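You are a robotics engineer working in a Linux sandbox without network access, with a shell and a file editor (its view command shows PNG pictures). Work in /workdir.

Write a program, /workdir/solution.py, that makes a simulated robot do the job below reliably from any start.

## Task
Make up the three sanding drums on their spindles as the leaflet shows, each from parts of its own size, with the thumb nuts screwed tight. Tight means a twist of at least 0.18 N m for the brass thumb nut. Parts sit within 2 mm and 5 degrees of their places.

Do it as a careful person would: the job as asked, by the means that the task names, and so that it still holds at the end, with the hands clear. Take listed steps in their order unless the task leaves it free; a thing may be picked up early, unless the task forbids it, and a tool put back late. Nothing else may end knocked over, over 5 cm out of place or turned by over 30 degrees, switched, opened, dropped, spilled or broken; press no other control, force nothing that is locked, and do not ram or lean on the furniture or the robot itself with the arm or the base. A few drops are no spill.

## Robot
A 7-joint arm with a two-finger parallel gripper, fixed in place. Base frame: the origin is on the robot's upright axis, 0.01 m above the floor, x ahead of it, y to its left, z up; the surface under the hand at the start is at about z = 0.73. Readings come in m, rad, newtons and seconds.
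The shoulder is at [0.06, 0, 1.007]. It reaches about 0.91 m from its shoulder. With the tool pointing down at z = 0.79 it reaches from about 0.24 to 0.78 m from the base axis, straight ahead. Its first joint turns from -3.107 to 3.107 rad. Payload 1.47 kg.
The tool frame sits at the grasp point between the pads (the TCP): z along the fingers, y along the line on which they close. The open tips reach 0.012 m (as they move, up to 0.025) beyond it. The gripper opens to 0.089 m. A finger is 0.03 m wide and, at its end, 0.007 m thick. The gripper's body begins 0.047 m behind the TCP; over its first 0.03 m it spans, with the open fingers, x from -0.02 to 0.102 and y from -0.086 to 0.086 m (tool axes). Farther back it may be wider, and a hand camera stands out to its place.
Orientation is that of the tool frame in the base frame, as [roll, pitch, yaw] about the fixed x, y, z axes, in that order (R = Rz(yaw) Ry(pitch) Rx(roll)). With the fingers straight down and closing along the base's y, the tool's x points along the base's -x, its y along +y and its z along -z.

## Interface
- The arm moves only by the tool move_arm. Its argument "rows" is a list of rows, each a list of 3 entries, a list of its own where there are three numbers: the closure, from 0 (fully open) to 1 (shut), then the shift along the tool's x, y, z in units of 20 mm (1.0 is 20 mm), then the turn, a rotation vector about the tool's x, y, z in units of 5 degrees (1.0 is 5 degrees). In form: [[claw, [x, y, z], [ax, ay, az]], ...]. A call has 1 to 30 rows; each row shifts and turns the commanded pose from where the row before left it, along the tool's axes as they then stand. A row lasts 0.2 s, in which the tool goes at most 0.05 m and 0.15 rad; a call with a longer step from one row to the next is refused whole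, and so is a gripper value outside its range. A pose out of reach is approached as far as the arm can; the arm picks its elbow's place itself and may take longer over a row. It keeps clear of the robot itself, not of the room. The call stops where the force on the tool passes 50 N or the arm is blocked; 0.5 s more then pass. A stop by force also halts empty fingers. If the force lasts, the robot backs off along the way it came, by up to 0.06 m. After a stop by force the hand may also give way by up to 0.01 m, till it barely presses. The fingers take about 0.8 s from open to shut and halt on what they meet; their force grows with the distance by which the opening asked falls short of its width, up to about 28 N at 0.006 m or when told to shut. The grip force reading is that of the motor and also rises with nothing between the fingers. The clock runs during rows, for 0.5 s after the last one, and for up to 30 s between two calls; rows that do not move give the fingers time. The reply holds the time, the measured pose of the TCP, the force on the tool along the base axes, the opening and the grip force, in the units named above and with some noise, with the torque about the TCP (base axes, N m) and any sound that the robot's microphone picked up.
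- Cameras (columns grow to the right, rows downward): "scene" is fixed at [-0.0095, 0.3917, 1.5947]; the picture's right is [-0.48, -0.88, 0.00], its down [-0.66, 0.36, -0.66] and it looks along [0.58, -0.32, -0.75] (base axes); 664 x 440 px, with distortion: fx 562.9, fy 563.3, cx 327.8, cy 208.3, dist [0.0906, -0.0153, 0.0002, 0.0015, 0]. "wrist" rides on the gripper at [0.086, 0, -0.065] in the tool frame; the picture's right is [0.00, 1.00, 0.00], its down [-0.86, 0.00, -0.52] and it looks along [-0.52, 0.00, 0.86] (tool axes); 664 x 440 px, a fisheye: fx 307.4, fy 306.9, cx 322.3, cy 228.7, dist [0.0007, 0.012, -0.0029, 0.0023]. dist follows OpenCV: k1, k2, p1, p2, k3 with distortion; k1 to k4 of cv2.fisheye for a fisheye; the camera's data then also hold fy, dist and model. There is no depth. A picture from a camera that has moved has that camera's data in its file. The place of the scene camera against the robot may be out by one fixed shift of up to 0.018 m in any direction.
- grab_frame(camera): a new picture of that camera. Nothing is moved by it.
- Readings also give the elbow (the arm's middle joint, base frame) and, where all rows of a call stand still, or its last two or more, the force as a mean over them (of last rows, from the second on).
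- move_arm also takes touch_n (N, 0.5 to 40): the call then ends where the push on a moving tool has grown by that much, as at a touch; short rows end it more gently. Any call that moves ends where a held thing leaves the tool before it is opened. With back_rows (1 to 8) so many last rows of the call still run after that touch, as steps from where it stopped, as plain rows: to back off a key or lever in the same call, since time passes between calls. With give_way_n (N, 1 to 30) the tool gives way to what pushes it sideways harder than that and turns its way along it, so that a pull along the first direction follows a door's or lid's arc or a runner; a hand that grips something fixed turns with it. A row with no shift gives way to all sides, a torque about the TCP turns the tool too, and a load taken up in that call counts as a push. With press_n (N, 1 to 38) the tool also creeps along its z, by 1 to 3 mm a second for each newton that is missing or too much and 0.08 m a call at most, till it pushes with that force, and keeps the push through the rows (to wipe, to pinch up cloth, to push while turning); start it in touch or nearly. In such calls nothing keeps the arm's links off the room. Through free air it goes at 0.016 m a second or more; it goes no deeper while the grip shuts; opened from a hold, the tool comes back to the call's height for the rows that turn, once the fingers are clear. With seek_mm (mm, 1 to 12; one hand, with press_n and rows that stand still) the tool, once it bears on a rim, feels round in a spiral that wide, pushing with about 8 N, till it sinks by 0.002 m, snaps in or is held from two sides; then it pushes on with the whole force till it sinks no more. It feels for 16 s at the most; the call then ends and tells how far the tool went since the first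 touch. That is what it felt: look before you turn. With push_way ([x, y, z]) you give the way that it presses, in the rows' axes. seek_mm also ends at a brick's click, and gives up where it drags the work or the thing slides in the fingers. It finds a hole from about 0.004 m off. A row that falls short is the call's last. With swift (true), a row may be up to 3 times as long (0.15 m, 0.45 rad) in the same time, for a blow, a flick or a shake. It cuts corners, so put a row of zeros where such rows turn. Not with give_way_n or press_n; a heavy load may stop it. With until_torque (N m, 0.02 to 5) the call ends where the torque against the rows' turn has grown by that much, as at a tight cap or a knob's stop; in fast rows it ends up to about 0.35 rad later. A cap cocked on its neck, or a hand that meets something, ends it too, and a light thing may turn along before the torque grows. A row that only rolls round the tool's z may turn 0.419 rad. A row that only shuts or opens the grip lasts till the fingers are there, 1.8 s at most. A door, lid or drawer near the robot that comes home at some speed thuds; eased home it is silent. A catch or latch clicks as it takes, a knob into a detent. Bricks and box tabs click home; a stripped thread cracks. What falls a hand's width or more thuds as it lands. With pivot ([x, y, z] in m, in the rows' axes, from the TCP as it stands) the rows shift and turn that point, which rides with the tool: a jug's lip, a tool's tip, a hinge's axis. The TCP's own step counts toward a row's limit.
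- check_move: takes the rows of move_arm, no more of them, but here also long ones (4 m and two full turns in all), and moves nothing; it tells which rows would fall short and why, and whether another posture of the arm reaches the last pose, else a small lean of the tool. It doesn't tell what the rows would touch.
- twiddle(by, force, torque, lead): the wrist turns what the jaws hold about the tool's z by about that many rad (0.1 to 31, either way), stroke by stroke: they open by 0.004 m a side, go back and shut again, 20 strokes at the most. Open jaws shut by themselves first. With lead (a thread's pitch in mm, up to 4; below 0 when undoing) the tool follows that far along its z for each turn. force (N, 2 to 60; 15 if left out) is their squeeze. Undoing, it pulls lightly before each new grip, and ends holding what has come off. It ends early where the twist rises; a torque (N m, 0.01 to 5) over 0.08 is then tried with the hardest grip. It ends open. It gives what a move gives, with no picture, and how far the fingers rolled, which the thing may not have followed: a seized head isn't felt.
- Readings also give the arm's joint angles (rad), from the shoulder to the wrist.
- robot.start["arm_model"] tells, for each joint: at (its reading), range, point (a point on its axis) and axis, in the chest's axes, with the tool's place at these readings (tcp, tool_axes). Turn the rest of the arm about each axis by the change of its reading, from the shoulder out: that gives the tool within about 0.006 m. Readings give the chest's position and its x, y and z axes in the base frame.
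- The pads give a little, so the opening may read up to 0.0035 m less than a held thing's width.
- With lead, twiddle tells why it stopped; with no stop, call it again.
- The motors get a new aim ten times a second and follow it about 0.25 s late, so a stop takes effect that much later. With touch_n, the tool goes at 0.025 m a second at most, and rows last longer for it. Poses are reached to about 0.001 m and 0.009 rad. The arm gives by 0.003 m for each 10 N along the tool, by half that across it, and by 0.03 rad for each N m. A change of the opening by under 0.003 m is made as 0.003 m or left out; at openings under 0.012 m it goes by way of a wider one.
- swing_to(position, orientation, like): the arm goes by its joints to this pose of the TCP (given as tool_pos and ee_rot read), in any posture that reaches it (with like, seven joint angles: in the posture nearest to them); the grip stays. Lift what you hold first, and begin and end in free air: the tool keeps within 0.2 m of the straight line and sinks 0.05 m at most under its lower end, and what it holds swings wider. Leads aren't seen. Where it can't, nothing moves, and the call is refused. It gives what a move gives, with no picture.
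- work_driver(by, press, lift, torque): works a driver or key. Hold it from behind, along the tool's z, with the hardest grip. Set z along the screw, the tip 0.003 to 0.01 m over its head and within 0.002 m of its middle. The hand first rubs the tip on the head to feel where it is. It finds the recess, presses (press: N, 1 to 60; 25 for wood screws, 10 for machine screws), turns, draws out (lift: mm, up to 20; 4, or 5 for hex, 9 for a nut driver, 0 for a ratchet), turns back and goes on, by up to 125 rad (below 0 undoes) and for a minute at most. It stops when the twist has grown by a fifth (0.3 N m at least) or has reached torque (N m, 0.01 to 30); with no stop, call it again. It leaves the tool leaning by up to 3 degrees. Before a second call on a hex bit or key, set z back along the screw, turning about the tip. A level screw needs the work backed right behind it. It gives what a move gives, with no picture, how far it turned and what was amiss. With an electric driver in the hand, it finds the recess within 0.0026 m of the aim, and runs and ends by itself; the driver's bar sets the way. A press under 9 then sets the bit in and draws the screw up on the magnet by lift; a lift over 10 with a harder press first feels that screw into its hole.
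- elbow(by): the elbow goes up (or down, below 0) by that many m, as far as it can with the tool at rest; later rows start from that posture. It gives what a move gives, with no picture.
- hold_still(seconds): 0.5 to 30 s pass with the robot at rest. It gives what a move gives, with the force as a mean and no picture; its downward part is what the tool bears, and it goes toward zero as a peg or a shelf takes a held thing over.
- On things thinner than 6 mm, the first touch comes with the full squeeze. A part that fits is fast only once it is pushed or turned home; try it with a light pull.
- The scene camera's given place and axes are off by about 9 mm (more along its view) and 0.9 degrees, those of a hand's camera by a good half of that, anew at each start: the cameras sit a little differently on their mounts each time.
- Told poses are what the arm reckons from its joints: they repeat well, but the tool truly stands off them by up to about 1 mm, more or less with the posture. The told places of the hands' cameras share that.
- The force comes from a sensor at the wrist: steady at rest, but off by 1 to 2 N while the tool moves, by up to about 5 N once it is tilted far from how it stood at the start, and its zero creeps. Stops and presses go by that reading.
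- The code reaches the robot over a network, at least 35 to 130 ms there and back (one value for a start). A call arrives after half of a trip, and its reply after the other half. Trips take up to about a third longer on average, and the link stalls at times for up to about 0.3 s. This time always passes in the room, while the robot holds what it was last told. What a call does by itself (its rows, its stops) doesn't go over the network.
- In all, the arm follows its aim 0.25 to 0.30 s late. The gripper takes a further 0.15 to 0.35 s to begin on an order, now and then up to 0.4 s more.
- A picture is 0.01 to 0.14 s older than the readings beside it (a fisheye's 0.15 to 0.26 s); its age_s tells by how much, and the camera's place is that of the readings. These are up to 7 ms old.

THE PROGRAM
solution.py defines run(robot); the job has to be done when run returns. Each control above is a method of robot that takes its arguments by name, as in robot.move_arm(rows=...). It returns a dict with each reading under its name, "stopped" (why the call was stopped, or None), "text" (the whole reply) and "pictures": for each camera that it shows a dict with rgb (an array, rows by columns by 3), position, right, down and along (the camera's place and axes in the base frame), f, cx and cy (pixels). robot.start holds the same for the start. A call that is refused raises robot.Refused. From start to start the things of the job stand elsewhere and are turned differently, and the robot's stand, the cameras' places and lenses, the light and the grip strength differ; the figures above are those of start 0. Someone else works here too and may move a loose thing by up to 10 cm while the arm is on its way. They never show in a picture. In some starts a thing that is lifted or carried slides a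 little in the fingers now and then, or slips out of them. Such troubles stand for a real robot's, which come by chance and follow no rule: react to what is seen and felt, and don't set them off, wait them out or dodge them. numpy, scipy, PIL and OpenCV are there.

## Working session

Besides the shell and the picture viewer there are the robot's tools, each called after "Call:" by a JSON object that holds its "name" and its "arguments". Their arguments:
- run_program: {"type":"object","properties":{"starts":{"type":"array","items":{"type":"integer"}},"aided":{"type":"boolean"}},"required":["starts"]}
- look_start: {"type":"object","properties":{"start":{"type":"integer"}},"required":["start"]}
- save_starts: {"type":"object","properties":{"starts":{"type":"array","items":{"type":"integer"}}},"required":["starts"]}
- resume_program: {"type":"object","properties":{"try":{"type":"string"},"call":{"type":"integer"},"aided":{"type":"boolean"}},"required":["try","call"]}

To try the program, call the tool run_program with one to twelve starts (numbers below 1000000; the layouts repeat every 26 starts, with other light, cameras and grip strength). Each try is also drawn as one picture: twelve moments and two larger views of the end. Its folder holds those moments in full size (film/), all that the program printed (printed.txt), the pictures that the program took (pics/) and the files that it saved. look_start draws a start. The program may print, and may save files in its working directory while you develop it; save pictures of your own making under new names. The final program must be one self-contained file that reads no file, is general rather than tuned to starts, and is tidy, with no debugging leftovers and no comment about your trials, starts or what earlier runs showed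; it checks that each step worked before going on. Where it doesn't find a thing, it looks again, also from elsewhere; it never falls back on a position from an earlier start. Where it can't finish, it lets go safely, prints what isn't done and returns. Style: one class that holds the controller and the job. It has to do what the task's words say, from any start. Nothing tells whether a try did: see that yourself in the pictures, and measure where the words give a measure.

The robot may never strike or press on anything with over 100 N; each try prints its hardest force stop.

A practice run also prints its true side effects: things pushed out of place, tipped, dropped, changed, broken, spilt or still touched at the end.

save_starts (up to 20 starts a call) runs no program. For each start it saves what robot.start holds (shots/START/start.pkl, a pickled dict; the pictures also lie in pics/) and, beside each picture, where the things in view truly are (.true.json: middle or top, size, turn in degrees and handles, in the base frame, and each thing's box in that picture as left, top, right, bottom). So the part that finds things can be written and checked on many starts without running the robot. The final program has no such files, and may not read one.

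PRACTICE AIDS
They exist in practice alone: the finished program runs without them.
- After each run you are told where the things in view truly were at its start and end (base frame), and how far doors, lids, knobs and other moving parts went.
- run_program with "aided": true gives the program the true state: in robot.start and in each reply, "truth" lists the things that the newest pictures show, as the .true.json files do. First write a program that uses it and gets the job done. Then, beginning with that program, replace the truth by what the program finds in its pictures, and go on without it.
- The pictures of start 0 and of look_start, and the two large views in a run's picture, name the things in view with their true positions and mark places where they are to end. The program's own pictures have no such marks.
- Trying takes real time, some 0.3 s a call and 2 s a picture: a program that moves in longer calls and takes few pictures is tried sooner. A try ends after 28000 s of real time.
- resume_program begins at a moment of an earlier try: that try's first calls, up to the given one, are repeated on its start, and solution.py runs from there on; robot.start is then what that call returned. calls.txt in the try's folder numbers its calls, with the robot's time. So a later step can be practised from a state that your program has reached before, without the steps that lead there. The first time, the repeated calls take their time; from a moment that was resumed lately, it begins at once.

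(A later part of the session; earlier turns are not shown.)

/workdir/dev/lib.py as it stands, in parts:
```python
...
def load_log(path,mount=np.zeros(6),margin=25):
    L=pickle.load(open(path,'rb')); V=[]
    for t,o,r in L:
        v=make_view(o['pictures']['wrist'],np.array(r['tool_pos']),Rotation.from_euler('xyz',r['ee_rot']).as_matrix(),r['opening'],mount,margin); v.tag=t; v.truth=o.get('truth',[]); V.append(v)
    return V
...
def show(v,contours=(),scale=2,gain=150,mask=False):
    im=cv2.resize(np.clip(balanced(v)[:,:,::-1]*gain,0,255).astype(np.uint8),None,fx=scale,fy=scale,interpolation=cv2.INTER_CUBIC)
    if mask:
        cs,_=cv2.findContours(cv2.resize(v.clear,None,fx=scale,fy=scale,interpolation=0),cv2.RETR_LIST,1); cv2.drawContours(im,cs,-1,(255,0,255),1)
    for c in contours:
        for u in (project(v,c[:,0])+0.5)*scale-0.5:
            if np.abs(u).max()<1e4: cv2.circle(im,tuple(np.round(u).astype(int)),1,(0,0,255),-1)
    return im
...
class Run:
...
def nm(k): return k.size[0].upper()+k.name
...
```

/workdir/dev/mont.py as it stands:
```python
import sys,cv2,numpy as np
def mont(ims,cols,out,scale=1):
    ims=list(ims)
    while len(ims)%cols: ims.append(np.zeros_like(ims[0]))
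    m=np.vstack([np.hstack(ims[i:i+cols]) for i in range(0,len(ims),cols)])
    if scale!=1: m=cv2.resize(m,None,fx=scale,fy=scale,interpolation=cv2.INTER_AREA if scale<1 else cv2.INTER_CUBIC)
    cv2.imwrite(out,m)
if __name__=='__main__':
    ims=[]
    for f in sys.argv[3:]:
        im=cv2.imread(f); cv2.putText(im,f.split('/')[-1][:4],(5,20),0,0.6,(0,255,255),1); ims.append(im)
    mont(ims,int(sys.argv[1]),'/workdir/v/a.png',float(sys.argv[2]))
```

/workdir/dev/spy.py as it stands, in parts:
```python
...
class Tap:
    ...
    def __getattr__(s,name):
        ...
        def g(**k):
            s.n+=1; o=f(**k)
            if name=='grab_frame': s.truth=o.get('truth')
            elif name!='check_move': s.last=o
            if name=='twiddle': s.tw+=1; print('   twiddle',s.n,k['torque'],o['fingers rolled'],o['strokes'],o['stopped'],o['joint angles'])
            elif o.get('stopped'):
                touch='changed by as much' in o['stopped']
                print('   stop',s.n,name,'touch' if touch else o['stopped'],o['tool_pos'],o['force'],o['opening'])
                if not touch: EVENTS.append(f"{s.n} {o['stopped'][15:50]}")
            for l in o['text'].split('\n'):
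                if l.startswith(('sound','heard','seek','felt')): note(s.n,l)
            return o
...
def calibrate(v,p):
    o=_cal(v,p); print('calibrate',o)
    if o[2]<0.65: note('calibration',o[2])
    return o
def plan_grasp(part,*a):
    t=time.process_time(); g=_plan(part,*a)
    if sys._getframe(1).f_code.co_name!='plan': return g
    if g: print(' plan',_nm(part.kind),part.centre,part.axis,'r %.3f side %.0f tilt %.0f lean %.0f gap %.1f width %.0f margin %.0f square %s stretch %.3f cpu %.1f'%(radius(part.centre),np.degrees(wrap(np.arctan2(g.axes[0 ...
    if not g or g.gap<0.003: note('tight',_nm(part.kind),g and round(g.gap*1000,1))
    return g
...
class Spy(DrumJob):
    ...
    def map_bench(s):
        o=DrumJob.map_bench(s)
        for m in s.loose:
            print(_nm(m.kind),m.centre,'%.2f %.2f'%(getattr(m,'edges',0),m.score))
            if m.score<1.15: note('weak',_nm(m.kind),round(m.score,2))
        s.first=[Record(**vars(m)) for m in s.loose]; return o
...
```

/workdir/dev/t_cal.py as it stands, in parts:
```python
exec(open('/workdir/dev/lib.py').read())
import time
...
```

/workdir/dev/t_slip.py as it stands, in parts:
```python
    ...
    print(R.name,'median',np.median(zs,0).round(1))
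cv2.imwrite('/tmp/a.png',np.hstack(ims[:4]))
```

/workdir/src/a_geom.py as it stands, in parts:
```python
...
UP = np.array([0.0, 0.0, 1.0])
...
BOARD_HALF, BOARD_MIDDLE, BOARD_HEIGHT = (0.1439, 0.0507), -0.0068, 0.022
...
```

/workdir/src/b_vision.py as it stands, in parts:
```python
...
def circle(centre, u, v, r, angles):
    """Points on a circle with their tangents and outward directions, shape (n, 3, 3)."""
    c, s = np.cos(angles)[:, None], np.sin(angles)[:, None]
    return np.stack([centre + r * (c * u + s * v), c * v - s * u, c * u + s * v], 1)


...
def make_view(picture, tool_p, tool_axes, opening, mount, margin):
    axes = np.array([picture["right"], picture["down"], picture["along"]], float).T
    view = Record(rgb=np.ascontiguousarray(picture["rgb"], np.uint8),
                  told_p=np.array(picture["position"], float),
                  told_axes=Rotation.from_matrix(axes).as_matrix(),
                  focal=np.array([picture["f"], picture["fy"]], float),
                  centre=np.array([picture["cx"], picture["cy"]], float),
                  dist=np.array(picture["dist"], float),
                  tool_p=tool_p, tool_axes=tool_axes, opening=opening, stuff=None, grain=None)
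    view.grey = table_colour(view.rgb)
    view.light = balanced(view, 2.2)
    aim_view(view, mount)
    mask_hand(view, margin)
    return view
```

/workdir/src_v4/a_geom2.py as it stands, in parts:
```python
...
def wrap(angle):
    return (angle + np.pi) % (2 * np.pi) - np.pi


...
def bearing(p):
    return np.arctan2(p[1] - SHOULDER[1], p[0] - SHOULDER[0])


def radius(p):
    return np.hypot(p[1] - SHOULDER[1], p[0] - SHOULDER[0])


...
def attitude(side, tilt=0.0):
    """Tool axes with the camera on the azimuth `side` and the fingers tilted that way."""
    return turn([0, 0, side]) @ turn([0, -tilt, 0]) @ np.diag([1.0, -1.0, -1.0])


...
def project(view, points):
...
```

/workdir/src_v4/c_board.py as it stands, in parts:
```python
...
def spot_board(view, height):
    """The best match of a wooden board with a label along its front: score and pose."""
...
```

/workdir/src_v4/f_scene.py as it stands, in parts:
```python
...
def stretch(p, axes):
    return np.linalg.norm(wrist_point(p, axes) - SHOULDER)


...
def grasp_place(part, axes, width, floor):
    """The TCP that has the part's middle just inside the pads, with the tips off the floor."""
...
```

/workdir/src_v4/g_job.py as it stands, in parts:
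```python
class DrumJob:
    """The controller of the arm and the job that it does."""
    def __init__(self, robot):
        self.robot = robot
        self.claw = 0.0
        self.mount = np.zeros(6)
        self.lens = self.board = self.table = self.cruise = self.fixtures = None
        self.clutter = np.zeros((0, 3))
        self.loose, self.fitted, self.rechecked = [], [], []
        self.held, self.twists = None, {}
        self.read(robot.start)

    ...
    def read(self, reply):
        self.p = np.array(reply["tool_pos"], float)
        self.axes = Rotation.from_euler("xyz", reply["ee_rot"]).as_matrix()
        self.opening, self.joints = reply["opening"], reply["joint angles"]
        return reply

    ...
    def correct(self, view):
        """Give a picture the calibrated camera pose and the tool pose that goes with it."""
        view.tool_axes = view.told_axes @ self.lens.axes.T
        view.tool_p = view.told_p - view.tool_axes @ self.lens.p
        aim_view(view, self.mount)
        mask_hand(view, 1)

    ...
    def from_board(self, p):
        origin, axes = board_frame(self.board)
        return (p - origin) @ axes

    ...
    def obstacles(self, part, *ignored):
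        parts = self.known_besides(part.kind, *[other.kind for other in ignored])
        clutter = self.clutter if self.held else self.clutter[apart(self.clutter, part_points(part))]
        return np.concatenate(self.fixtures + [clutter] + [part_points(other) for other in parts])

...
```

```bash
cd /workdir && sort -k3 -n /tmp/mem.log | head -1; tail -1 /tmp/mem.log; pkill -f "seq 1 900"; ls runs/031_start116/pics | head -44 | tr '\n' ' '; cat runs/031_start116/pics/000_wrist.json; echo; grep -h "plan .* r 0.[89]" runs/016_start12/printed.txt runs/012_start12/printed.txt| cut -c1-220
cat > dev/replay.py <<'E'
exec(open('/workdir/dev/lib.py').read())
LENS=Run('023_start33').job.lens
def pic_views(run,idx,opening=0.0888):
    F=sorted(glob.glob(f'/workdir/runs/{run}/pics/*_wrist.json'),key=lambda f:int(os.path.basename(f).split('_')[0]))[1:]
    V=[]
    for i in idx:
        d=json.load(open(F[i])); d['rgb']=cv2.imread(F[i][:-4]+'png')[:,:,::-1]
        ax=Rotation.from_matrix(np.array([d['right'],d['down'],d['along']]).T).as_matrix()@LENS.axes.T
        V.append(make_view(d,np.array(d['position'])-ax@LENS.p,ax,opening,np.zeros(6),20))
    return V
def replay(run):
    V=pic_views(run,range(24)); k=[v.tool_p[2]<0.95 for v in V].index(True); V=V[k-10:k+7]
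    j=DrumJob(Record(start={'tool_pos':[0.5,0,1],'ee_rot':[3.14,0,0],'opening':0.08,'joint angles':[0]*7}))
    pose,mount,ag=calibrate(V,spot_board(V[0],0.762)[1]); j.board,j.mount,j.cruise,j.lens=pose,mount,pose[2]+0.138,LENS; j.table=pose[2]-BOARD_HEIGHT
    for v in V: j.correct(v)
    j.measure_board=lambda:V; j.search=lambda p:print('SEARCH',nm(p.kind),p.centre,p.score); j.map_bench(); j.agreement=ag
    return j,V
E
python3 - <<'E'
exec(open('dev/replay.py').read())
j,V=replay('031_start116'); print(j.board,j.table,j.agreement)
for p in j.loose: print(nm(p.kind),p.centre,round(p.score,2),round(radius(p.centre),3),j.from_board(p.centre))
p=j.loose[-1]
for name,pts in (('all',j.obstacles(p,*j.loose)),('fixtures',np.concatenate(j.fixtures)),('board',j.fixtures[0])):
    g=plan_grasp(p,pts,j.table,j.cruise,j.board[3]); print(name,g and (np.degrees(g.tilt),g.gap,stretch(g.p,g.axes),np.degrees(wrap(np.arctan2(g.axes[0,1],-g.axes[1,1])-bearing(p.centre)))))
for t in (35,43,50,57):
    ax=attitude(bearing(p.centre),np.radians(t)); q=grasp_place(p,ax,0.025,j.table); print(t,stretch(q,ax))
ims=[]
for v in V[2:6]:
    im=show(v,scale=1)
    for pts,col in ((j.clutter[j.clutter[:,2]<j.table+0.02],(0,255,255)),(j.clutter[j.clutter[:,2]>=j.table+0.02],(0,0,255)),(j.fixtures[2],(255,0,0))):
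        if col[0]==0: pts=pts*[1,1,0]+j.table*UP
        for u in project(v,pts): cv2.circle(im,tuple(np.round(u).astype(int)),0,col,-1)
    cv2.circle(im,tuple(project(v,p.centre).astype(int)),14,(0,255,0),1); ims.append(im)
cv2.imwrite('/tmp/a.png',np.vstack([np.hstack(ims[:2]),np.hstack(ims[2:4])]))
E
```

```text
08:31:24 MemAvailable: 1620776 kB oom_kill 2
08:54:03 MemAvailable: 3685908 kB oom_kill 2
000_scene.json 000_scene.png 000_wrist.json 000_wrist.png 005_wrist.json 005_wrist.png 009_wrist.json 009_wrist.png 012_wrist.json 012_wrist.png 016_wrist.json 016_wrist.png 020_wrist.json 020_wrist.png 023_wrist.json 023_wrist.png 027_wrist.json 027_wrist.png 031_wrist.json 031_wrist.png 034_wrist.json 034_wrist.png 038_wrist.json 038_wrist.png 042_wrist.json 042_wrist.png 047_wrist.json 047_wrist.png 051_wrist.json 051_wrist.png 055_wrist.json 055_wrist.png 060_wrist.json 060_wrist.png 063_wrist.json 063_wrist.png 067_wrist.json 067_wrist.png 071_wrist.json 071_wrist.png 087_wrist.json 087_wrist.png 091_wrist.json 091_wrist.png {"position": [0.3196, -0.3433, 1.112], "right": [0.0027, 1.0, 0.0009], "down": [0.8554, -0.0027, 0.518], "along": [0.518, -0.0006, -0.8554], "f": 307.4, "cx": 322.3, "cy": 228.7, "fy": 306.9, "dist": [0.0007, 0.012, -0.0029, 0.0023], "model": "fisheye", "age_s": 0.179}
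 plan Lnut [ 0.612  -0.635   0.7557] [-0.  0.  1.] r 0.841 side 0 tilt 35 lean 0 gap 20.0 width 25 margin 8 square False stretch 0.633 cpu 0.1
[ 0.548  -0.2869  0.7562 -1.7638] 0.7341523644416605 0.7881064162754303
Sflange [ 0.3588 -0.1425  0.7387] 1.92 0.331 [-0.1055 -0.2133 -0.0175]
Mflange [ 0.3969 -0.2166  0.7387] 1.92 0.401 [-0.0401 -0.1617 -0.0175]
Lflange [0.4634 0.0892 0.7387] 1.92 0.413 [-0.3529 -0.1552 -0.0175]
Sdrum [ 0.7009 -0.0149  0.7572] 1.55 0.641 [-0.2963  0.0979  0.001 ]
Mdrum [ 0.5931 -0.0792  0.7572] 1.66 0.539 [-0.2124  0.0044  0.001 ]
Ldrum [ 0.8306 -0.079   0.7572] 1.53 0.775 [-0.2582  0.2375  0.001 ]
Ssleeve [ 0.4923 -0.6323  0.7567] 1.22 0.766 [0.3497 0.0117 0.0005]
Msleeve [ 0.4618 -0.3148  0.7567] 1.41 0.51 [ 0.0439 -0.0793  0.0005]
Lsleeve [ 0.3746 -0.6031  0.7567] 1.38 0.68 [ 0.3436 -0.1095  0.0005]
Swasher [ 0.6421 -0.3302  0.7497] 1.81 0.669 [ 0.0244  0.1007 -0.0065]
Mwasher [ 0.6327 -0.3747  0.7497] 1.92 0.684 [ 0.0699  0.1    -0.0065]
Lwasher [ 0.6585 -0.2422  0.7497] 1.96 0.646 [-0.0651  0.0999 -0.0065]
Snut [ 0.4822 -0.5081  0.744 ] 1.66 0.661 [ 0.2297 -0.0221 -0.0122]
Mnut [ 0.5931 -0.4566  0.744 ] 1.58 0.702 [ 0.1579  0.0769 -0.0122]
Lnut [ 0.594  -0.7319  0.744 ] 1.38 0.906 [ 0.4279  0.1305 -0.0122]
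all None
fixtures None
board None
35 0.6984351876096162
43 0.6805345716944309
50 0.6701640276730652
57 0.6652707707362748
```

View /tmp/a.png

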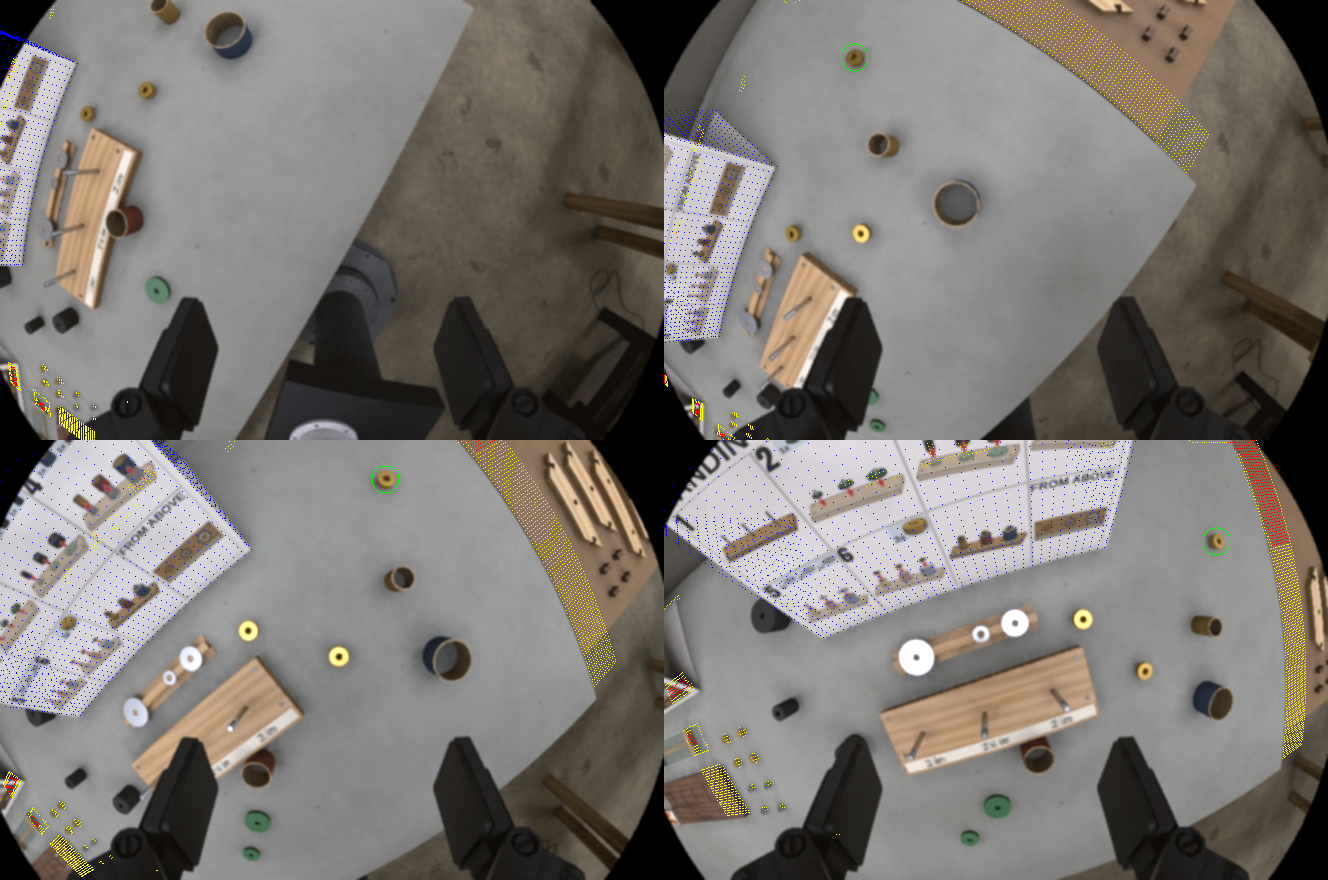

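```bash
cd /workdir && ls shots | tr '\n' ' '; python3 - <<'E'
exec(open('dev/lib.py').read())
rows=[]
for st in sorted(int(s) for s in os.listdir('shots')):
    T={}
    for c in ('scene','wrist'):
        for t in json.load(open(f'/workdir/shots/{st}/pics/000_{c}.true.json'))['things']: T[(t['name'],tuple(t['centre']))]=t
    T=[t for t in T.values() if 'leaflet' not in t['name'] and 'spacer' not in t['name']]
    T.sort(key=lambda t:-radius(t['centre']))
    s=pickle.load(open(f'shots/{st}/start.pkl','rb'))
    print(st,len(T),s['chest position'],[(t['name'],t['centre'],round(float(radius(t['centre'])),3)) for t in T[:2]])
s=pickle.load(open('shots/12/start.pkl','rb')); print(json.dumps(s['arm_model']))
E
grep -n "nut" runs/016_start12/printed.txt runs/012_start12/printed.txt | cut -c1-200 | head -30
```

```text
0 1 10 11 12 13 14 15 16 17 18 19 2 20 21 22 23 24 25 3 4 5 6 7 8 9 0 15 [-0.0001, -0.0, 1.007] [('medium rubber drum', [0.76, 0.389, 0.753], 0.801), ('medium sanding sleeve', [0.65, -0.353, 0.753], 0.688)]
1 15 [-0.0001, 0.0001, 1.0069] [('small rubber drum', [0.646, 0.513, 0.767], 0.779), ('brass thumb nut', [0.78, -0.194, 0.751], 0.746)]
2 15 [-0.0001, 0.0001, 1.0071] [('brass thumb nut', [0.714, -0.289, 0.739], 0.715), ('brass thumb nut', [0.646, -0.397, 0.739], 0.708)]
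3 15 [0.0001, 0.0001, 1.0071] [('small sanding sleeve', [0.697, -0.513, 0.765], 0.818), ('brass thumb nut', [0.749, -0.384, 0.75], 0.789)]
4 15 [-0.0, 0.0001, 1.007] [('medium rubber drum', [0.799, 0.401, 0.767], 0.841), ('brass thumb nut', [0.817, -0.193, 0.752], 0.781)]
5 15 [-0.0001, -0.0001, 1.0072] [('large flange', [0.817, 0.182, 0.735], 0.779), ('large sanding sleeve', [0.632, -0.5, 0.753], 0.76)]
6 15 [-0.0002, 0.0001, 1.007] [('large flange', [0.76, 0.389, 0.753], 0.801), ('small sanding sleeve', [0.717, -0.305, 0.771], 0.724)]
7 15 [0.0002, 0.0001, 1.0072] [('small sanding sleeve', [0.517, -0.651, 0.762], 0.795), ('small rubber drum', [0.833, -0.049, 0.762], 0.775)]
8 15 [0.0, 0.0, 1.0071] [('large sanding sleeve', [0.88, -0.263, 0.766], 0.861), ('small flange', [0.754, 0.279, 0.748], 0.748)]
9 15 [0.0001, -0.0001, 1.007] [('medium flange', [0.811, 0.25, 0.75], 0.792), ('small sanding sleeve', [0.664, -0.381, 0.768], 0.714)]
10 15 [0.0001, -0.0, 1.0072] [('medium sanding sleeve', [0.874, -0.268, 0.758], 0.857), ('large rubber drum', [0.775, 0.283, 0.759], 0.769)]
11 15 [-0.0, -0.0001, 1.007] [('large washer', [0.704, 0.18, 0.759], 0.669), ('brass thumb nut', [0.723, -0.019, 0.751], 0.663)]
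12 15 [-0.0002, -0.0001, 1.0069] [('brass thumb nut', [0.613, -0.635, 0.753], 0.842), ('large rubber drum', [0.849, 0.018, 0.769], 0.789)]
13 15 [-0.0001, -0.0, 1.007] [('brass thumb nut', [0.801, -0.279, 0.752], 0.792), ('medium flange', [0.688, 0.349, 0.749], 0.718)]
14 15 [0.0, -0.0001, 1.0069] [('large rubber drum', [0.764, 0.278, 0.755], 0.757), ('medium sanding sleeve', [0.65, -0.38, 0.754], 0.702)]
15 15 [-0.0002, -0.0001, 1.0071] [('medium rubber drum', [0.875, 0.203, 0.757], 0.84), ('small flange', [0.786, 0.209, 0.738], 0.755)]
16 15 [0.0001, -0.0, 1.007] [('medium sanding sleeve', [0.718, -0.443, 0.768], 0.793), ('small rubber drum', [0.799, 0.093, 0.769], 0.745)]
17 15 [-0.0, 0.0, 1.0069] [('brass thumb nut', [0.792, -0.435, 0.739], 0.851), ('large rubber drum', [0.743, 0.292, 0.755], 0.743)]
18 15 [0.0, -0.0, 1.0068] [('small rubber drum', [0.759, 0.4, 0.76], 0.805), ('small sanding sleeve', [0.769, -0.285, 0.76], 0.764)]
19 15 [0.0001, -0.0, 1.0069] [('brass thumb nut', [0.781, -0.142, 0.754], 0.735), ('large rubber drum', [0.651, 0.436, 0.769], 0.734)]
20 15 [0.0001, -0.0001, 1.0068] [('small rubber drum', [0.813, -0.403, 0.769], 0.854), ('large sanding sleeve', [0.26, -0.762, 0.768], 0.788)]
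21 15 [0.0, 0.0001, 1.0072] [('small rubber drum', [0.843, 0.146, 0.765], 0.796), ('brass thumb nut', [0.804, -0.017, 0.749], 0.744)]
22 15 [0.0002, 0.0, 1.0069] [('medium flange', [0.69, 0.555, 0.742], 0.84), ('small rubber drum', [0.74, 0.445, 0.76], 0.813)]
23 15 [-0.0001, -0.0001, 1.007] [('small flange', [0.75, 0.363, 0.754], 0.78), ('small sanding sleeve', [0.705, -0.333, 0.772], 0.726)]
24 15 [-0.0001, -0.0001, 1.0069] [('large sanding sleeve', [0.152, -0.856, 0.769], 0.861), ('large flange', [0.711, -0.44, 0.751], 0.786)]
25 15 [0.0, 0.0001, 1.007] [('brass thumb nut', [0.739, -0.288, 0.748], 0.738), ('small flange', [0.714, 0.331, 0.745], 0.733)]
{"at": [1.59401, -0.80023, -0.96517, 1.79856, -0.65275, 1.81462, -2.51729], "range": [[-3.05433, 3.05433], [-2.02458, 2.05949], [-3.05433, 3.05433], [-0.05236, 3.15905], [-3.05433, 3.05433], [-1.65806, 3.10669], [-3.05433, 3.05433]], "point": [[0.06, 0.0, 0.0], [0.06, 0.0, 0.0], [0.0649, -0.2102, 0.2041], [0.1076, -0.1884, 0.2255], [0.3929, -0.0411, 0.3677], [0.3929, -0.0411, 0.3677], [0.4545, 0.0033, 0.2706]], "axis": [[0.0, 0.0, 1.0], [-0.9997, -0.0233, 0.0], [0.0167, -0.7173, 0.6965], [-0.5825, 0.5592, 0.5899], [0.7879, 0.5668, 0.2407], [-0.5841, 0.8117, 0.0005], [-0.001, -0.0001, -1.0]], "slides": [false, false, false, false, false, false, false], "tcp": [0.4544, 0.0033, 0.1208], "tool_axes": [[-1.0, 0.0005, 0.001], [0.0005, 1.0, -0.0001], [-0.001, -0.0001, -1.0]]}
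runs/016_start12/printed.txt:17:Snut [ 0.5005 -0.4106  0.7557] 0.73 1.58
runs/016_start12/printed.txt:18:Mnut [ 0.6113 -0.359   0.7557] 0.66 1.49
runs/016_start12/printed.txt:19:Lnut [ 0.612  -0.635   0.7557] 0.55 1.32
runs/016_start12/printed.txt:133: plan Snut [ 0.5005 -0.4106  0.7557] [-0. -0.  1.] r 0.602 side 0 tilt 0 lean 0 gap 20.0 width 25 margin 8 square True stretch 0.526 cpu 0.1
runs/016_start12/printed.txt:134:  confirm fetch Snut view 91 call 490 True edges 0.65 colour 0.90 shift [ 0.6 -0.7] err [ 0.1 -0.3  0.3]
runs/016_start12/printed.txt:135:  confirm pick Snut view 92 call 493 True edges 0.80 colour 0.94 shift [-0.5  0.5] err [-0.4  0.1  0.3]
runs/016_start12/printed.txt:136:  pick Snut True call 501 [-0.215, 0.604, -0.703, 1.532, 0.412, 1.157, -0.248] 0.0256
runs/016_start12/printed.txt:139:  thread_on Snut True call 509 [-0.1 -0.2  7.4] 27.5
runs/016_start12/printed.txt:140:  confirm check_place Snut view 95 call 516 True edges 0.64 colour 0.98 shift [ 0.  -0.2] err [-0.1 -0.3 -0.2]
runs/016_start12/printed.txt:145:  confirm check_place Snut view 96 call 545 True edges 0.50 colour 0.97 shift [ 0.5 -0.1] err [ 0.4 -0.1  0.3]
runs/016_start12/printed.txt:146: plan Mnut [ 0.6113 -0.359   0.7557] [-0. -0.  1.] r 0.658 side -10 tilt 0 lean 0 gap 20.0 width 25 margin 8 square True stretch 0.582 cpu 0.1
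runs/016_start12/printed.txt:147:  confirm fetch Mnut view 97 call 549 True edges 0.57 colour 0.90 shift [ 0.8 -0.7] err [ 0.1 -0.7  0.3]
runs/016_start12/printed.txt:148:  confirm pick Mnut view 98 call 552 True edges 0.71 colour 0.95 shift [-0.3  0.6] err [-0.2 -0.1  0.3]
runs/016_start12/printed.txt:149:  pick Mnut True call 560 [-0.41, 0.731, -0.265, 1.19, 0.187, 1.236, 0.087] 0.0253
runs/016_start12/printed.txt:152:  thread_on Mnut True call 568 [ 0.1 -0.2  7.4] 27.1
runs/016_start12/printed.txt:153:  confirm check_place Mnut view 101 call 574 True edges 0.77 colour 0.92 shift [ 0.1 -0.1] err [-0.3 -0.4 -0.2]
runs/016_start12/printed.txt:158:  confirm check_place Mnut view 102 call 603 True edges 0.67 colour 0.91 shift [-0.1 -0. ] err [-0.5 -0.3  0.3]
runs/016_start12/printed.txt:159: plan Lnut [ 0.612  -0.635   0.7557] [-0.  0.  1.] r 0.841 side 0 tilt 35 lean 0 gap 20.0 width 25 margin 8 square False stretch 0.633 cpu 0.1
runs/016_start12/printed.txt:160:  confirm fetch Lnut view 103 call 607 True edges 0.54 colour 1.00 shift [-0.2  1.1] err [-1.2  1.1  0.3]
runs/016_start12/printed.txt:161:  confirm pick Lnut view 104 call 610 True edges 0.47 colour 1.00 shift [-0.   0.3] err [-1.   1.4  0.3]
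runs/016_start12/printed.txt:162:  pick Lnut True call 618 [-0.705, 1.07, -0.314, 0.862, 0.379, 0.637, -0.159] 0.0253
runs/016_start12/printed.txt:164:  set down Lnut call 622 35.0 [ 0.3311  0.0002 -0.0121] [0. 0. 1.] [-0.763, 0.716, -0.019, 1.878, 0.599, -0.073, -0.525] cpu 0.1
runs/016_start12/printed.txt:165: plan Lnut [ 0.5029 -0.5142  0.7557] [0. 0. 1.] r 0.679 side 0 tilt 0 lean 0 gap 20.0 width 25 margin 8 square True stretch 0.603 cpu 0.1
runs/016_start12/printed.txt:166:  confirm fetch Lnut view 106 call 628 True edges 0.61 colour 0.89 shift [ 1.5 -1.9] err [ 0.4 -1.   0.3]
runs/016_start12/printed.txt:167:  confirm pick Lnut view 107 call 631 True edges 0.74 colour 0.95 shift [-0.5  0.6] err [-0.1 -0.3  0.3]
runs/016_start12/printed.txt:168:  pick Lnut True call 639 [-0.66, 0.873, -0.386, 0.977, 0.302, 1.342, -0.129] 0.0253
runs/016_start12/printed.txt:171:  thread_on Lnut True call 648 [ 0.1 -0.2  7.2] 27.3
runs/016_start12/printed.txt:172:  confirm check_place Lnut view 110 call 654 True edges 0.71 colour 0.90 shift [ 0.1 -0.1] err [-0.7 -0.6 -0.2]
runs/016_start12/printed.txt:177:  confirm check_place Lnut view 111 call 683 True edges 0.70 colour 0.87 shift [0.4 0. ] err [-0.4 -0.5  0.3]
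runs/012_start12/printed.txt:15:Snut [ 0.5005 -0.4107  0.7555] 0.76 1.60
```

Call:
{"name": "save_starts", "arguments": {"starts": [5212,5238,5264,5290,5316,5342,5201,5227,5253,5224,5250,5276,5208,5234,5210,5236,5217,5243,5220,5246]}}

```text
shots/5212: start.pkl, pics/000_scene.true.json, pics/000_wrist.true.json
shots/5238: start.pkl, pics/000_scene.true.json, pics/000_wrist.true.json
shots/5264: start.pkl, pics/000_scene.true.json, pics/000_wrist.true.json
shots/5290: start.pkl, pics/000_scene.true.json, pics/000_wrist.true.json
shots/5316: start.pkl, pics/000_scene.true.json, pics/000_wrist.true.json
shots/5342: start.pkl, pics/000_scene.true.json, pics/000_wrist.true.json
shots/5201: start.pkl, pics/000_scene.true.json, pics/000_wrist.true.json
shots/5227: start.pkl, pics/000_scene.true.json, pics/000_wrist.true.json
shots/5253: start.pkl, pics/000_scene.true.json, pics/000_wrist.true.json
shots/5224: start.pkl, pics/000_scene.true.json, pics/000_wrist.true.json
shots/5250: start.pkl, pics/000_scene.true.json, pics/000_wrist.true.json
shots/5276: start.pkl, pics/000_scene.true.json, pics/000_wrist.true.json
shots/5208: start.pkl, pics/000_scene.true.json, pics/000_wrist.true.json
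shots/5234: start.pkl, pics/000_scene.true.json, pics/000_wrist.true.json
shots/5210: start.pkl, pics/000_scene.true.json, pics/000_wrist.true.json
shots/5236: start.pkl, pics/000_scene.true.json, pics/000_wrist.true.json
shots/5217: start.pkl, pics/000_scene.true.json, pics/000_wrist.true.json
shots/5243: start.pkl, pics/000_scene.true.json, pics/000_wrist.true.json
shots/5220: start.pkl, pics/000_scene.true.json, pics/000_wrist.true.json
shots/5246: start.pkl, pics/000_scene.true.json, pics/000_wrist.true.json
```

```bash
cd /workdir && cat > dev/t_reach.py <<'E'
exec(open('dev/lib.py').read())
from collections import defaultdict
D=defaultdict(lambda:defaultdict(list))
for st in sorted(int(s) for s in os.listdir('shots')):
    T={}
    for c in ('scene','wrist'):
        for t in json.load(open(f'/workdir/shots/{st}/pics/000_{c}.true.json'))['things']: T[(t['name'],tuple(t['centre']))]=t
    T=[t for t in T.values() if 'leaflet' not in t['name'] and 'spacer' not in t['name']]
    t=max(T,key=lambda t:radius(t['centre'])); w=[t for t in T if t['name']=='large washer'][0]['centre']
    D[st%26][(round(w[0]/0.03),round(w[1]/0.03))].append((st,round(w[2]-0.0155,3),round(float(radius(t['centre'])),3),t['name'].split()[-1],len(T)))
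for l in sorted(D):
    if len(sys.argv)>1 and len(D[l])<2: continue
    for k,v in D[l].items(): print(l,k,v[0][2],v[0][3],'n',len(v),'tables',*sorted(x[1] for x in v),'| e.g.',v[-1][0])
E
python3 dev/t_reach.py | grep -v " n 1 tables.*e.g. [0-9]\{1,2\}$"
```

```text
1 (23, 10) 0.779 drum n 2 tables 0.741 0.744 | e.g. 5253
1 (23, -9) 0.774 nut n 2 tables 0.731 0.737 | e.g. 5227
8 (25, 3) 0.861 sleeve n 3 tables 0.737 0.744 0.75 | e.g. 5234
10 (23, 2) 0.857 sleeve n 3 tables 0.736 0.737 0.738 | e.g. 5236
12 (23, -5) 0.842 nut n 3 tables 0.744 0.746 0.749 | e.g. 5316
12 (22, -8) 0.907 nut n 4 tables 0.73 0.733 0.733 0.738 | e.g. 5342
17 (24, 0) 0.851 nut n 3 tables 0.732 0.733 0.735 | e.g. 5243
20 (19, -16) 0.854 drum n 3 tables 0.736 0.738 0.746 | e.g. 5246
24 (17, -18) 0.861 sleeve n 2 tables 0.744 0.747 | e.g. 5250
24 (25, -1) 0.821 sleeve n 2 tables 0.738 0.739 | e.g. 5276
```

Call:
{"name": "save_starts", "arguments": {"starts": [7800,7801,7802,7803,7804,7805,7806,7807,7808,7809,7810,7811,7813,7814,7815,7816,7817,7818,7819,7820]}}

```text
shots/7800: start.pkl, pics/000_scene.true.json, pics/000_wrist.true.json
shots/7801: start.pkl, pics/000_scene.true.json, pics/000_wrist.true.json
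shots/7802: start.pkl, pics/000_scene.true.json, pics/000_wrist.true.json
shots/7803: start.pkl, pics/000_scene.true.json, pics/000_wrist.true.json
shots/7804: start.pkl, pics/000_scene.true.json, pics/000_wrist.true.json
shots/7805: start.pkl, pics/000_scene.true.json, pics/000_wrist.true.json
shots/7806: start.pkl, pics/000_scene.true.json, pics/000_wrist.true.json
shots/7807: start.pkl, pics/000_scene.true.json, pics/000_wrist.true.json
shots/7808: start.pkl, pics/000_scene.true.json, pics/000_wrist.true.json
shots/7809: start.pkl, pics/000_scene.true.json, pics/000_wrist.true.json
shots/7810: start.pkl, pics/000_scene.true.json, pics/000_wrist.true.json
shots/7811: start.pkl, pics/000_scene.true.json, pics/000_wrist.true.json
shots/7813: start.pkl, pics/000_scene.true.json, pics/000_wrist.true.json
shots/7814: start.pkl, pics/000_scene.true.json, pics/000_wrist.true.json
shots/7815: start.pkl, pics/000_scene.true.json, pics/000_wrist.true.json
shots/7816: start.pkl, pics/000_scene.true.json, pics/000_wrist.true.json
shots/7817: start.pkl, pics/000_scene.true.json, pics/000_wrist.true.json
shots/7818: start.pkl, pics/000_scene.true.json, pics/000_wrist.true.json
shots/7819: start.pkl, pics/000_scene.true.json, pics/000_wrist.true.json
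shots/7820: start.pkl, pics/000_scene.true.json, pics/000_wrist.true.json
```

Call:
{"name": "save_starts", "arguments": {"starts": [7821,7822,7823,7824,7825,7826,7828,7829,7830,7831,7832,7833,7834,7835,7836,7837,7839,7840,7841,7842]}}

```text
shots/7821: start.pkl, pics/000_scene.true.json, pics/000_wrist.true.json
shots/7822: start.pkl, pics/000_scene.true.json, pics/000_wrist.true.json
shots/7823: start.pkl, pics/000_scene.true.json, pics/000_wrist.true.json
shots/7824: start.pkl, pics/000_scene.true.json, pics/000_wrist.true.json
shots/7825: start.pkl, pics/000_scene.true.json, pics/000_wrist.true.json
shots/7826: start.pkl, pics/000_scene.true.json, pics/000_wrist.true.json
shots/7828: start.pkl, pics/000_scene.true.json, pics/000_wrist.true.json
shots/7829: start.pkl, pics/000_scene.true.json, pics/000_wrist.true.json
shots/7830: start.pkl, pics/000_scene.true.json, pics/000_wrist.true.json
shots/7831: start.pkl, pics/000_scene.true.json, pics/000_wrist.true.json
shots/7832: start.pkl, pics/000_scene.true.json, pics/000_wrist.true.json
shots/7833: start.pkl, pics/000_scene.true.json, pics/000_wrist.true.json
shots/7834: start.pkl, pics/000_scene.true.json, pics/000_wrist.true.json
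shots/7835: start.pkl, pics/000_scene.true.json, pics/000_wrist.true.json
shots/7836: start.pkl, pics/000_scene.true.json, pics/000_wrist.true.json
shots/7837: start.pkl, pics/000_scene.true.json, pics/000_wrist.true.json
shots/7839: start.pkl, pics/000_scene.true.json, pics/000_wrist.true.json
shots/7840: start.pkl, pics/000_scene.true.json, pics/000_wrist.true.json
shots/7841: start.pkl, pics/000_scene.true.json, pics/000_wrist.true.json
shots/7842: start.pkl, pics/000_scene.true.json, pics/000_wrist.true.json
```

Call:
{"name": "save_starts", "arguments": {"starts": [7843,7844,7845,7846,7847,7848,7849,7850,7851,7852,7854,7855,7856,7857,7858,7859,7860,7861,7862,7863]}}

```text
shots/7843: start.pkl, pics/000_scene.true.json, pics/000_wrist.true.json
shots/7844: start.pkl, pics/000_scene.true.json, pics/000_wrist.true.json
shots/7845: start.pkl, pics/000_scene.true.json, pics/000_wrist.true.json
shots/7846: start.pkl, pics/000_scene.true.json, pics/000_wrist.true.json
shots/7847: start.pkl, pics/000_scene.true.json, pics/000_wrist.true.json
shots/7848: start.pkl, pics/000_scene.true.json, pics/000_wrist.true.json
shots/7849: start.pkl, pics/000_scene.true.json, pics/000_wrist.true.json
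shots/7850: start.pkl, pics/000_scene.true.json, pics/000_wrist.true.json
shots/7851: start.pkl, pics/000_scene.true.json, pics/000_wrist.true.json
shots/7852: start.pkl, pics/000_scene.true.json, pics/000_wrist.true.json
shots/7854: start.pkl, pics/000_scene.true.json, pics/000_wrist.true.json
shots/7855: start.pkl, pics/000_scene.true.json, pics/000_wrist.true.json
shots/7856: start.pkl, pics/000_scene.true.json, pics/000_wrist.true.json
shots/7857: start.pkl, pics/000_scene.true.json, pics/000_wrist.true.json
shots/7858: start.pkl, pics/000_scene.true.json, pics/000_wrist.true.json
shots/7859: start.pkl, pics/000_scene.true.json, pics/000_wrist.true.json
shots/7860: start.pkl, pics/000_scene.true.json, pics/000_wrist.true.json
shots/7861: start.pkl, pics/000_scene.true.json, pics/000_wrist.true.json
shots/7862: start.pkl, pics/000_scene.true.json, pics/000_wrist.true.json
shots/7863: start.pkl, pics/000_scene.true.json, pics/000_wrist.true.json
```

Call:
{"name": "save_starts", "arguments": {"starts": [7865,7866,7867,7868,7869,7870,7871,7872,7873,7874,7875,7877,7878,7879,7880,7881,7882,7883,7884,7885]}}

```text
shots/7865: start.pkl, pics/000_scene.true.json, pics/000_wrist.true.json
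shots/7866: start.pkl, pics/000_scene.true.json, pics/000_wrist.true.json
shots/7867: start.pkl, pics/000_scene.true.json, pics/000_wrist.true.json
shots/7868: start.pkl, pics/000_scene.true.json, pics/000_wrist.true.json
shots/7869: start.pkl, pics/000_scene.true.json, pics/000_wrist.true.json
shots/7870: start.pkl, pics/000_scene.true.json, pics/000_wrist.true.json
shots/7871: start.pkl, pics/000_scene.true.json, pics/000_wrist.true.json
shots/7872: start.pkl, pics/000_scene.true.json, pics/000_wrist.true.json
shots/7873: start.pkl, pics/000_scene.true.json, pics/000_wrist.true.json
shots/7874: start.pkl, pics/000_scene.true.json, pics/000_wrist.true.json
shots/7875: start.pkl, pics/000_scene.true.json, pics/000_wrist.true.json
shots/7877: start.pkl, pics/000_scene.true.json, pics/000_wrist.true.json
shots/7878: start.pkl, pics/000_scene.true.json, pics/000_wrist.true.json
shots/7879: start.pkl, pics/000_scene.true.json, pics/000_wrist.true.json
shots/7880: start.pkl, pics/000_scene.true.json, pics/000_wrist.true.json
shots/7881: start.pkl, pics/000_scene.true.json, pics/000_wrist.true.json
shots/7882: start.pkl, pics/000_scene.true.json, pics/000_wrist.true.json
shots/7883: start.pkl, pics/000_scene.true.json, pics/000_wrist.true.json
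shots/7884: start.pkl, pics/000_scene.true.json, pics/000_wrist.true.json
shots/7885: start.pkl, pics/000_scene.true.json, pics/000_wrist.true.json
```

Call:
{"name": "save_starts", "arguments": {"starts": [7886,7887,7888,7889,7891,7892,7893,7894,7895,7896,7897,7898,7899,7900,7901,7902,7903,7904,7906,7907]}}

```text
shots/7886: start.pkl, pics/000_scene.true.json, pics/000_wrist.true.json
shots/7887: start.pkl, pics/000_scene.true.json, pics/000_wrist.true.json
shots/7888: start.pkl, pics/000_scene.true.json, pics/000_wrist.true.json
shots/7889: start.pkl, pics/000_scene.true.json, pics/000_wrist.true.json
shots/7891: start.pkl, pics/000_scene.true.json, pics/000_wrist.true.json
shots/7892: start.pkl, pics/000_scene.true.json, pics/000_wrist.true.json
shots/7893: start.pkl, pics/000_scene.true.json, pics/000_wrist.true.json
shots/7894: start.pkl, pics/000_scene.true.json, pics/000_wrist.true.json
shots/7895: start.pkl, pics/000_scene.true.json, pics/000_wrist.true.json
shots/7896: start.pkl, pics/000_scene.true.json, pics/000_wrist.true.json
shots/7897: start.pkl, pics/000_scene.true.json, pics/000_wrist.true.json
shots/7898: start.pkl, pics/000_scene.true.json, pics/000_wrist.true.json
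shots/7899: start.pkl, pics/000_scene.true.json, pics/000_wrist.true.json
shots/7900: start.pkl, pics/000_scene.true.json, pics/000_wrist.true.json
shots/7901: start.pkl, pics/000_scene.true.json, pics/000_wrist.true.json
shots/7902: start.pkl, pics/000_scene.true.json, pics/000_wrist.true.json
shots/7903: start.pkl, pics/000_scene.true.json, pics/000_wrist.true.json
shots/7904: start.pkl, pics/000_scene.true.json, pics/000_wrist.true.json
shots/7906: start.pkl, pics/000_scene.true.json, pics/000_wrist.true.json
shots/7907: start.pkl, pics/000_scene.true.json, pics/000_wrist.true.json
```

```bash
cd /workdir && python3 dev/t_reach.py; df -h /workdir | tail -1
```

```text
0 (24, 3) 0.801 drum n 6 tables 0.731 0.734 0.735 0.738 0.744 0.748 | e.g. 7904
1 (23, 10) 0.779 drum n 4 tables 0.741 0.744 0.749 0.749 | e.g. 7879
1 (23, -9) 0.774 nut n 2 tables 0.731 0.737 | e.g. 5227
2 (22, -5) 0.715 nut n 6 tables 0.732 0.732 0.732 0.744 0.745 0.748 | e.g. 7906
3 (25, -1) 0.818 sleeve n 6 tables 0.735 0.736 0.737 0.74 0.743 0.744 | e.g. 7907
4 (24, 4) 0.841 drum n 5 tables 0.731 0.739 0.745 0.745 0.747 | e.g. 7882
5 (25, -1) 0.779 flange n 5 tables 0.731 0.74 0.74 0.742 0.748 | e.g. 7883
6 (23, 2) 0.801 flange n 5 tables 0.732 0.74 0.743 0.748 0.749 | e.g. 7884
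7 (23, -8) 0.795 sleeve n 5 tables 0.731 0.74 0.74 0.741 0.743 | e.g. 7885
8 (25, 3) 0.861 sleeve n 7 tables 0.731 0.736 0.737 0.738 0.744 0.747 0.75 | e.g. 7886
9 (25, -1) 0.792 flange n 5 tables 0.73 0.732 0.734 0.739 0.746 | e.g. 7887
10 (23, 2) 0.857 sleeve n 7 tables 0.736 0.737 0.738 0.74 0.744 0.745 0.749 | e.g. 7888
11 (23, 6) 0.669 washer n 1 tables 0.744 | e.g. 11
11 (24, 6) 0.67 washer n 4 tables 0.732 0.734 0.736 0.738 | e.g. 7889
12 (23, -5) 0.842 nut n 3 tables 0.744 0.746 0.749 | e.g. 5316
12 (22, -8) 0.907 nut n 4 tables 0.73 0.733 0.733 0.738 | e.g. 5342
13 (23, 4) 0.792 nut n 5 tables 0.737 0.739 0.745 0.746 0.75 | e.g. 7891
14 (23, 0) 0.757 drum n 5 tables 0.732 0.738 0.739 0.742 0.747 | e.g. 7892
15 (24, 2) 0.84 drum n 1 tables 0.734 | e.g. 15
15 (24, 1) 0.84 drum n 4 tables 0.732 0.734 0.742 0.749 | e.g. 7893
16 (24, -4) 0.793 sleeve n 5 tables 0.736 0.736 0.745 0.746 0.749 | e.g. 7894
17 (24, 0) 0.851 nut n 7 tables 0.731 0.732 0.733 0.734 0.735 0.749 0.749 | e.g. 7895
18 (23, 5) 0.805 drum n 5 tables 0.738 0.738 0.74 0.741 0.747 | e.g. 7896
19 (24, 8) 0.735 nut n 5 tables 0.731 0.738 0.745 0.746 0.747 | e.g. 7897
20 (19, -16) 0.854 drum n 7 tables 0.731 0.736 0.738 0.738 0.739 0.745 0.746 | e.g. 7898
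21 (25, 0) 0.796 drum n 5 tables 0.731 0.732 0.734 0.742 0.746 | e.g. 7899
22 (24, 9) 0.84 flange n 5 tables 0.734 0.737 0.738 0.739 0.747 | e.g. 7900
23 (24, 5) 0.78 flange n 5 tables 0.737 0.739 0.746 0.75 0.75 | e.g. 7901
24 (17, -18) 0.861 sleeve n 2 tables 0.744 0.747 | e.g. 5250
24 (25, -1) 0.821 sleeve n 5 tables 0.732 0.732 0.738 0.739 0.741 | e.g. 7902
25 (23, 1) 0.738 nut n 5 tables 0.74 0.741 0.741 0.743 0.745 | e.g. 7903
/dev/vda        252G  8.9G   73G  11% /
```

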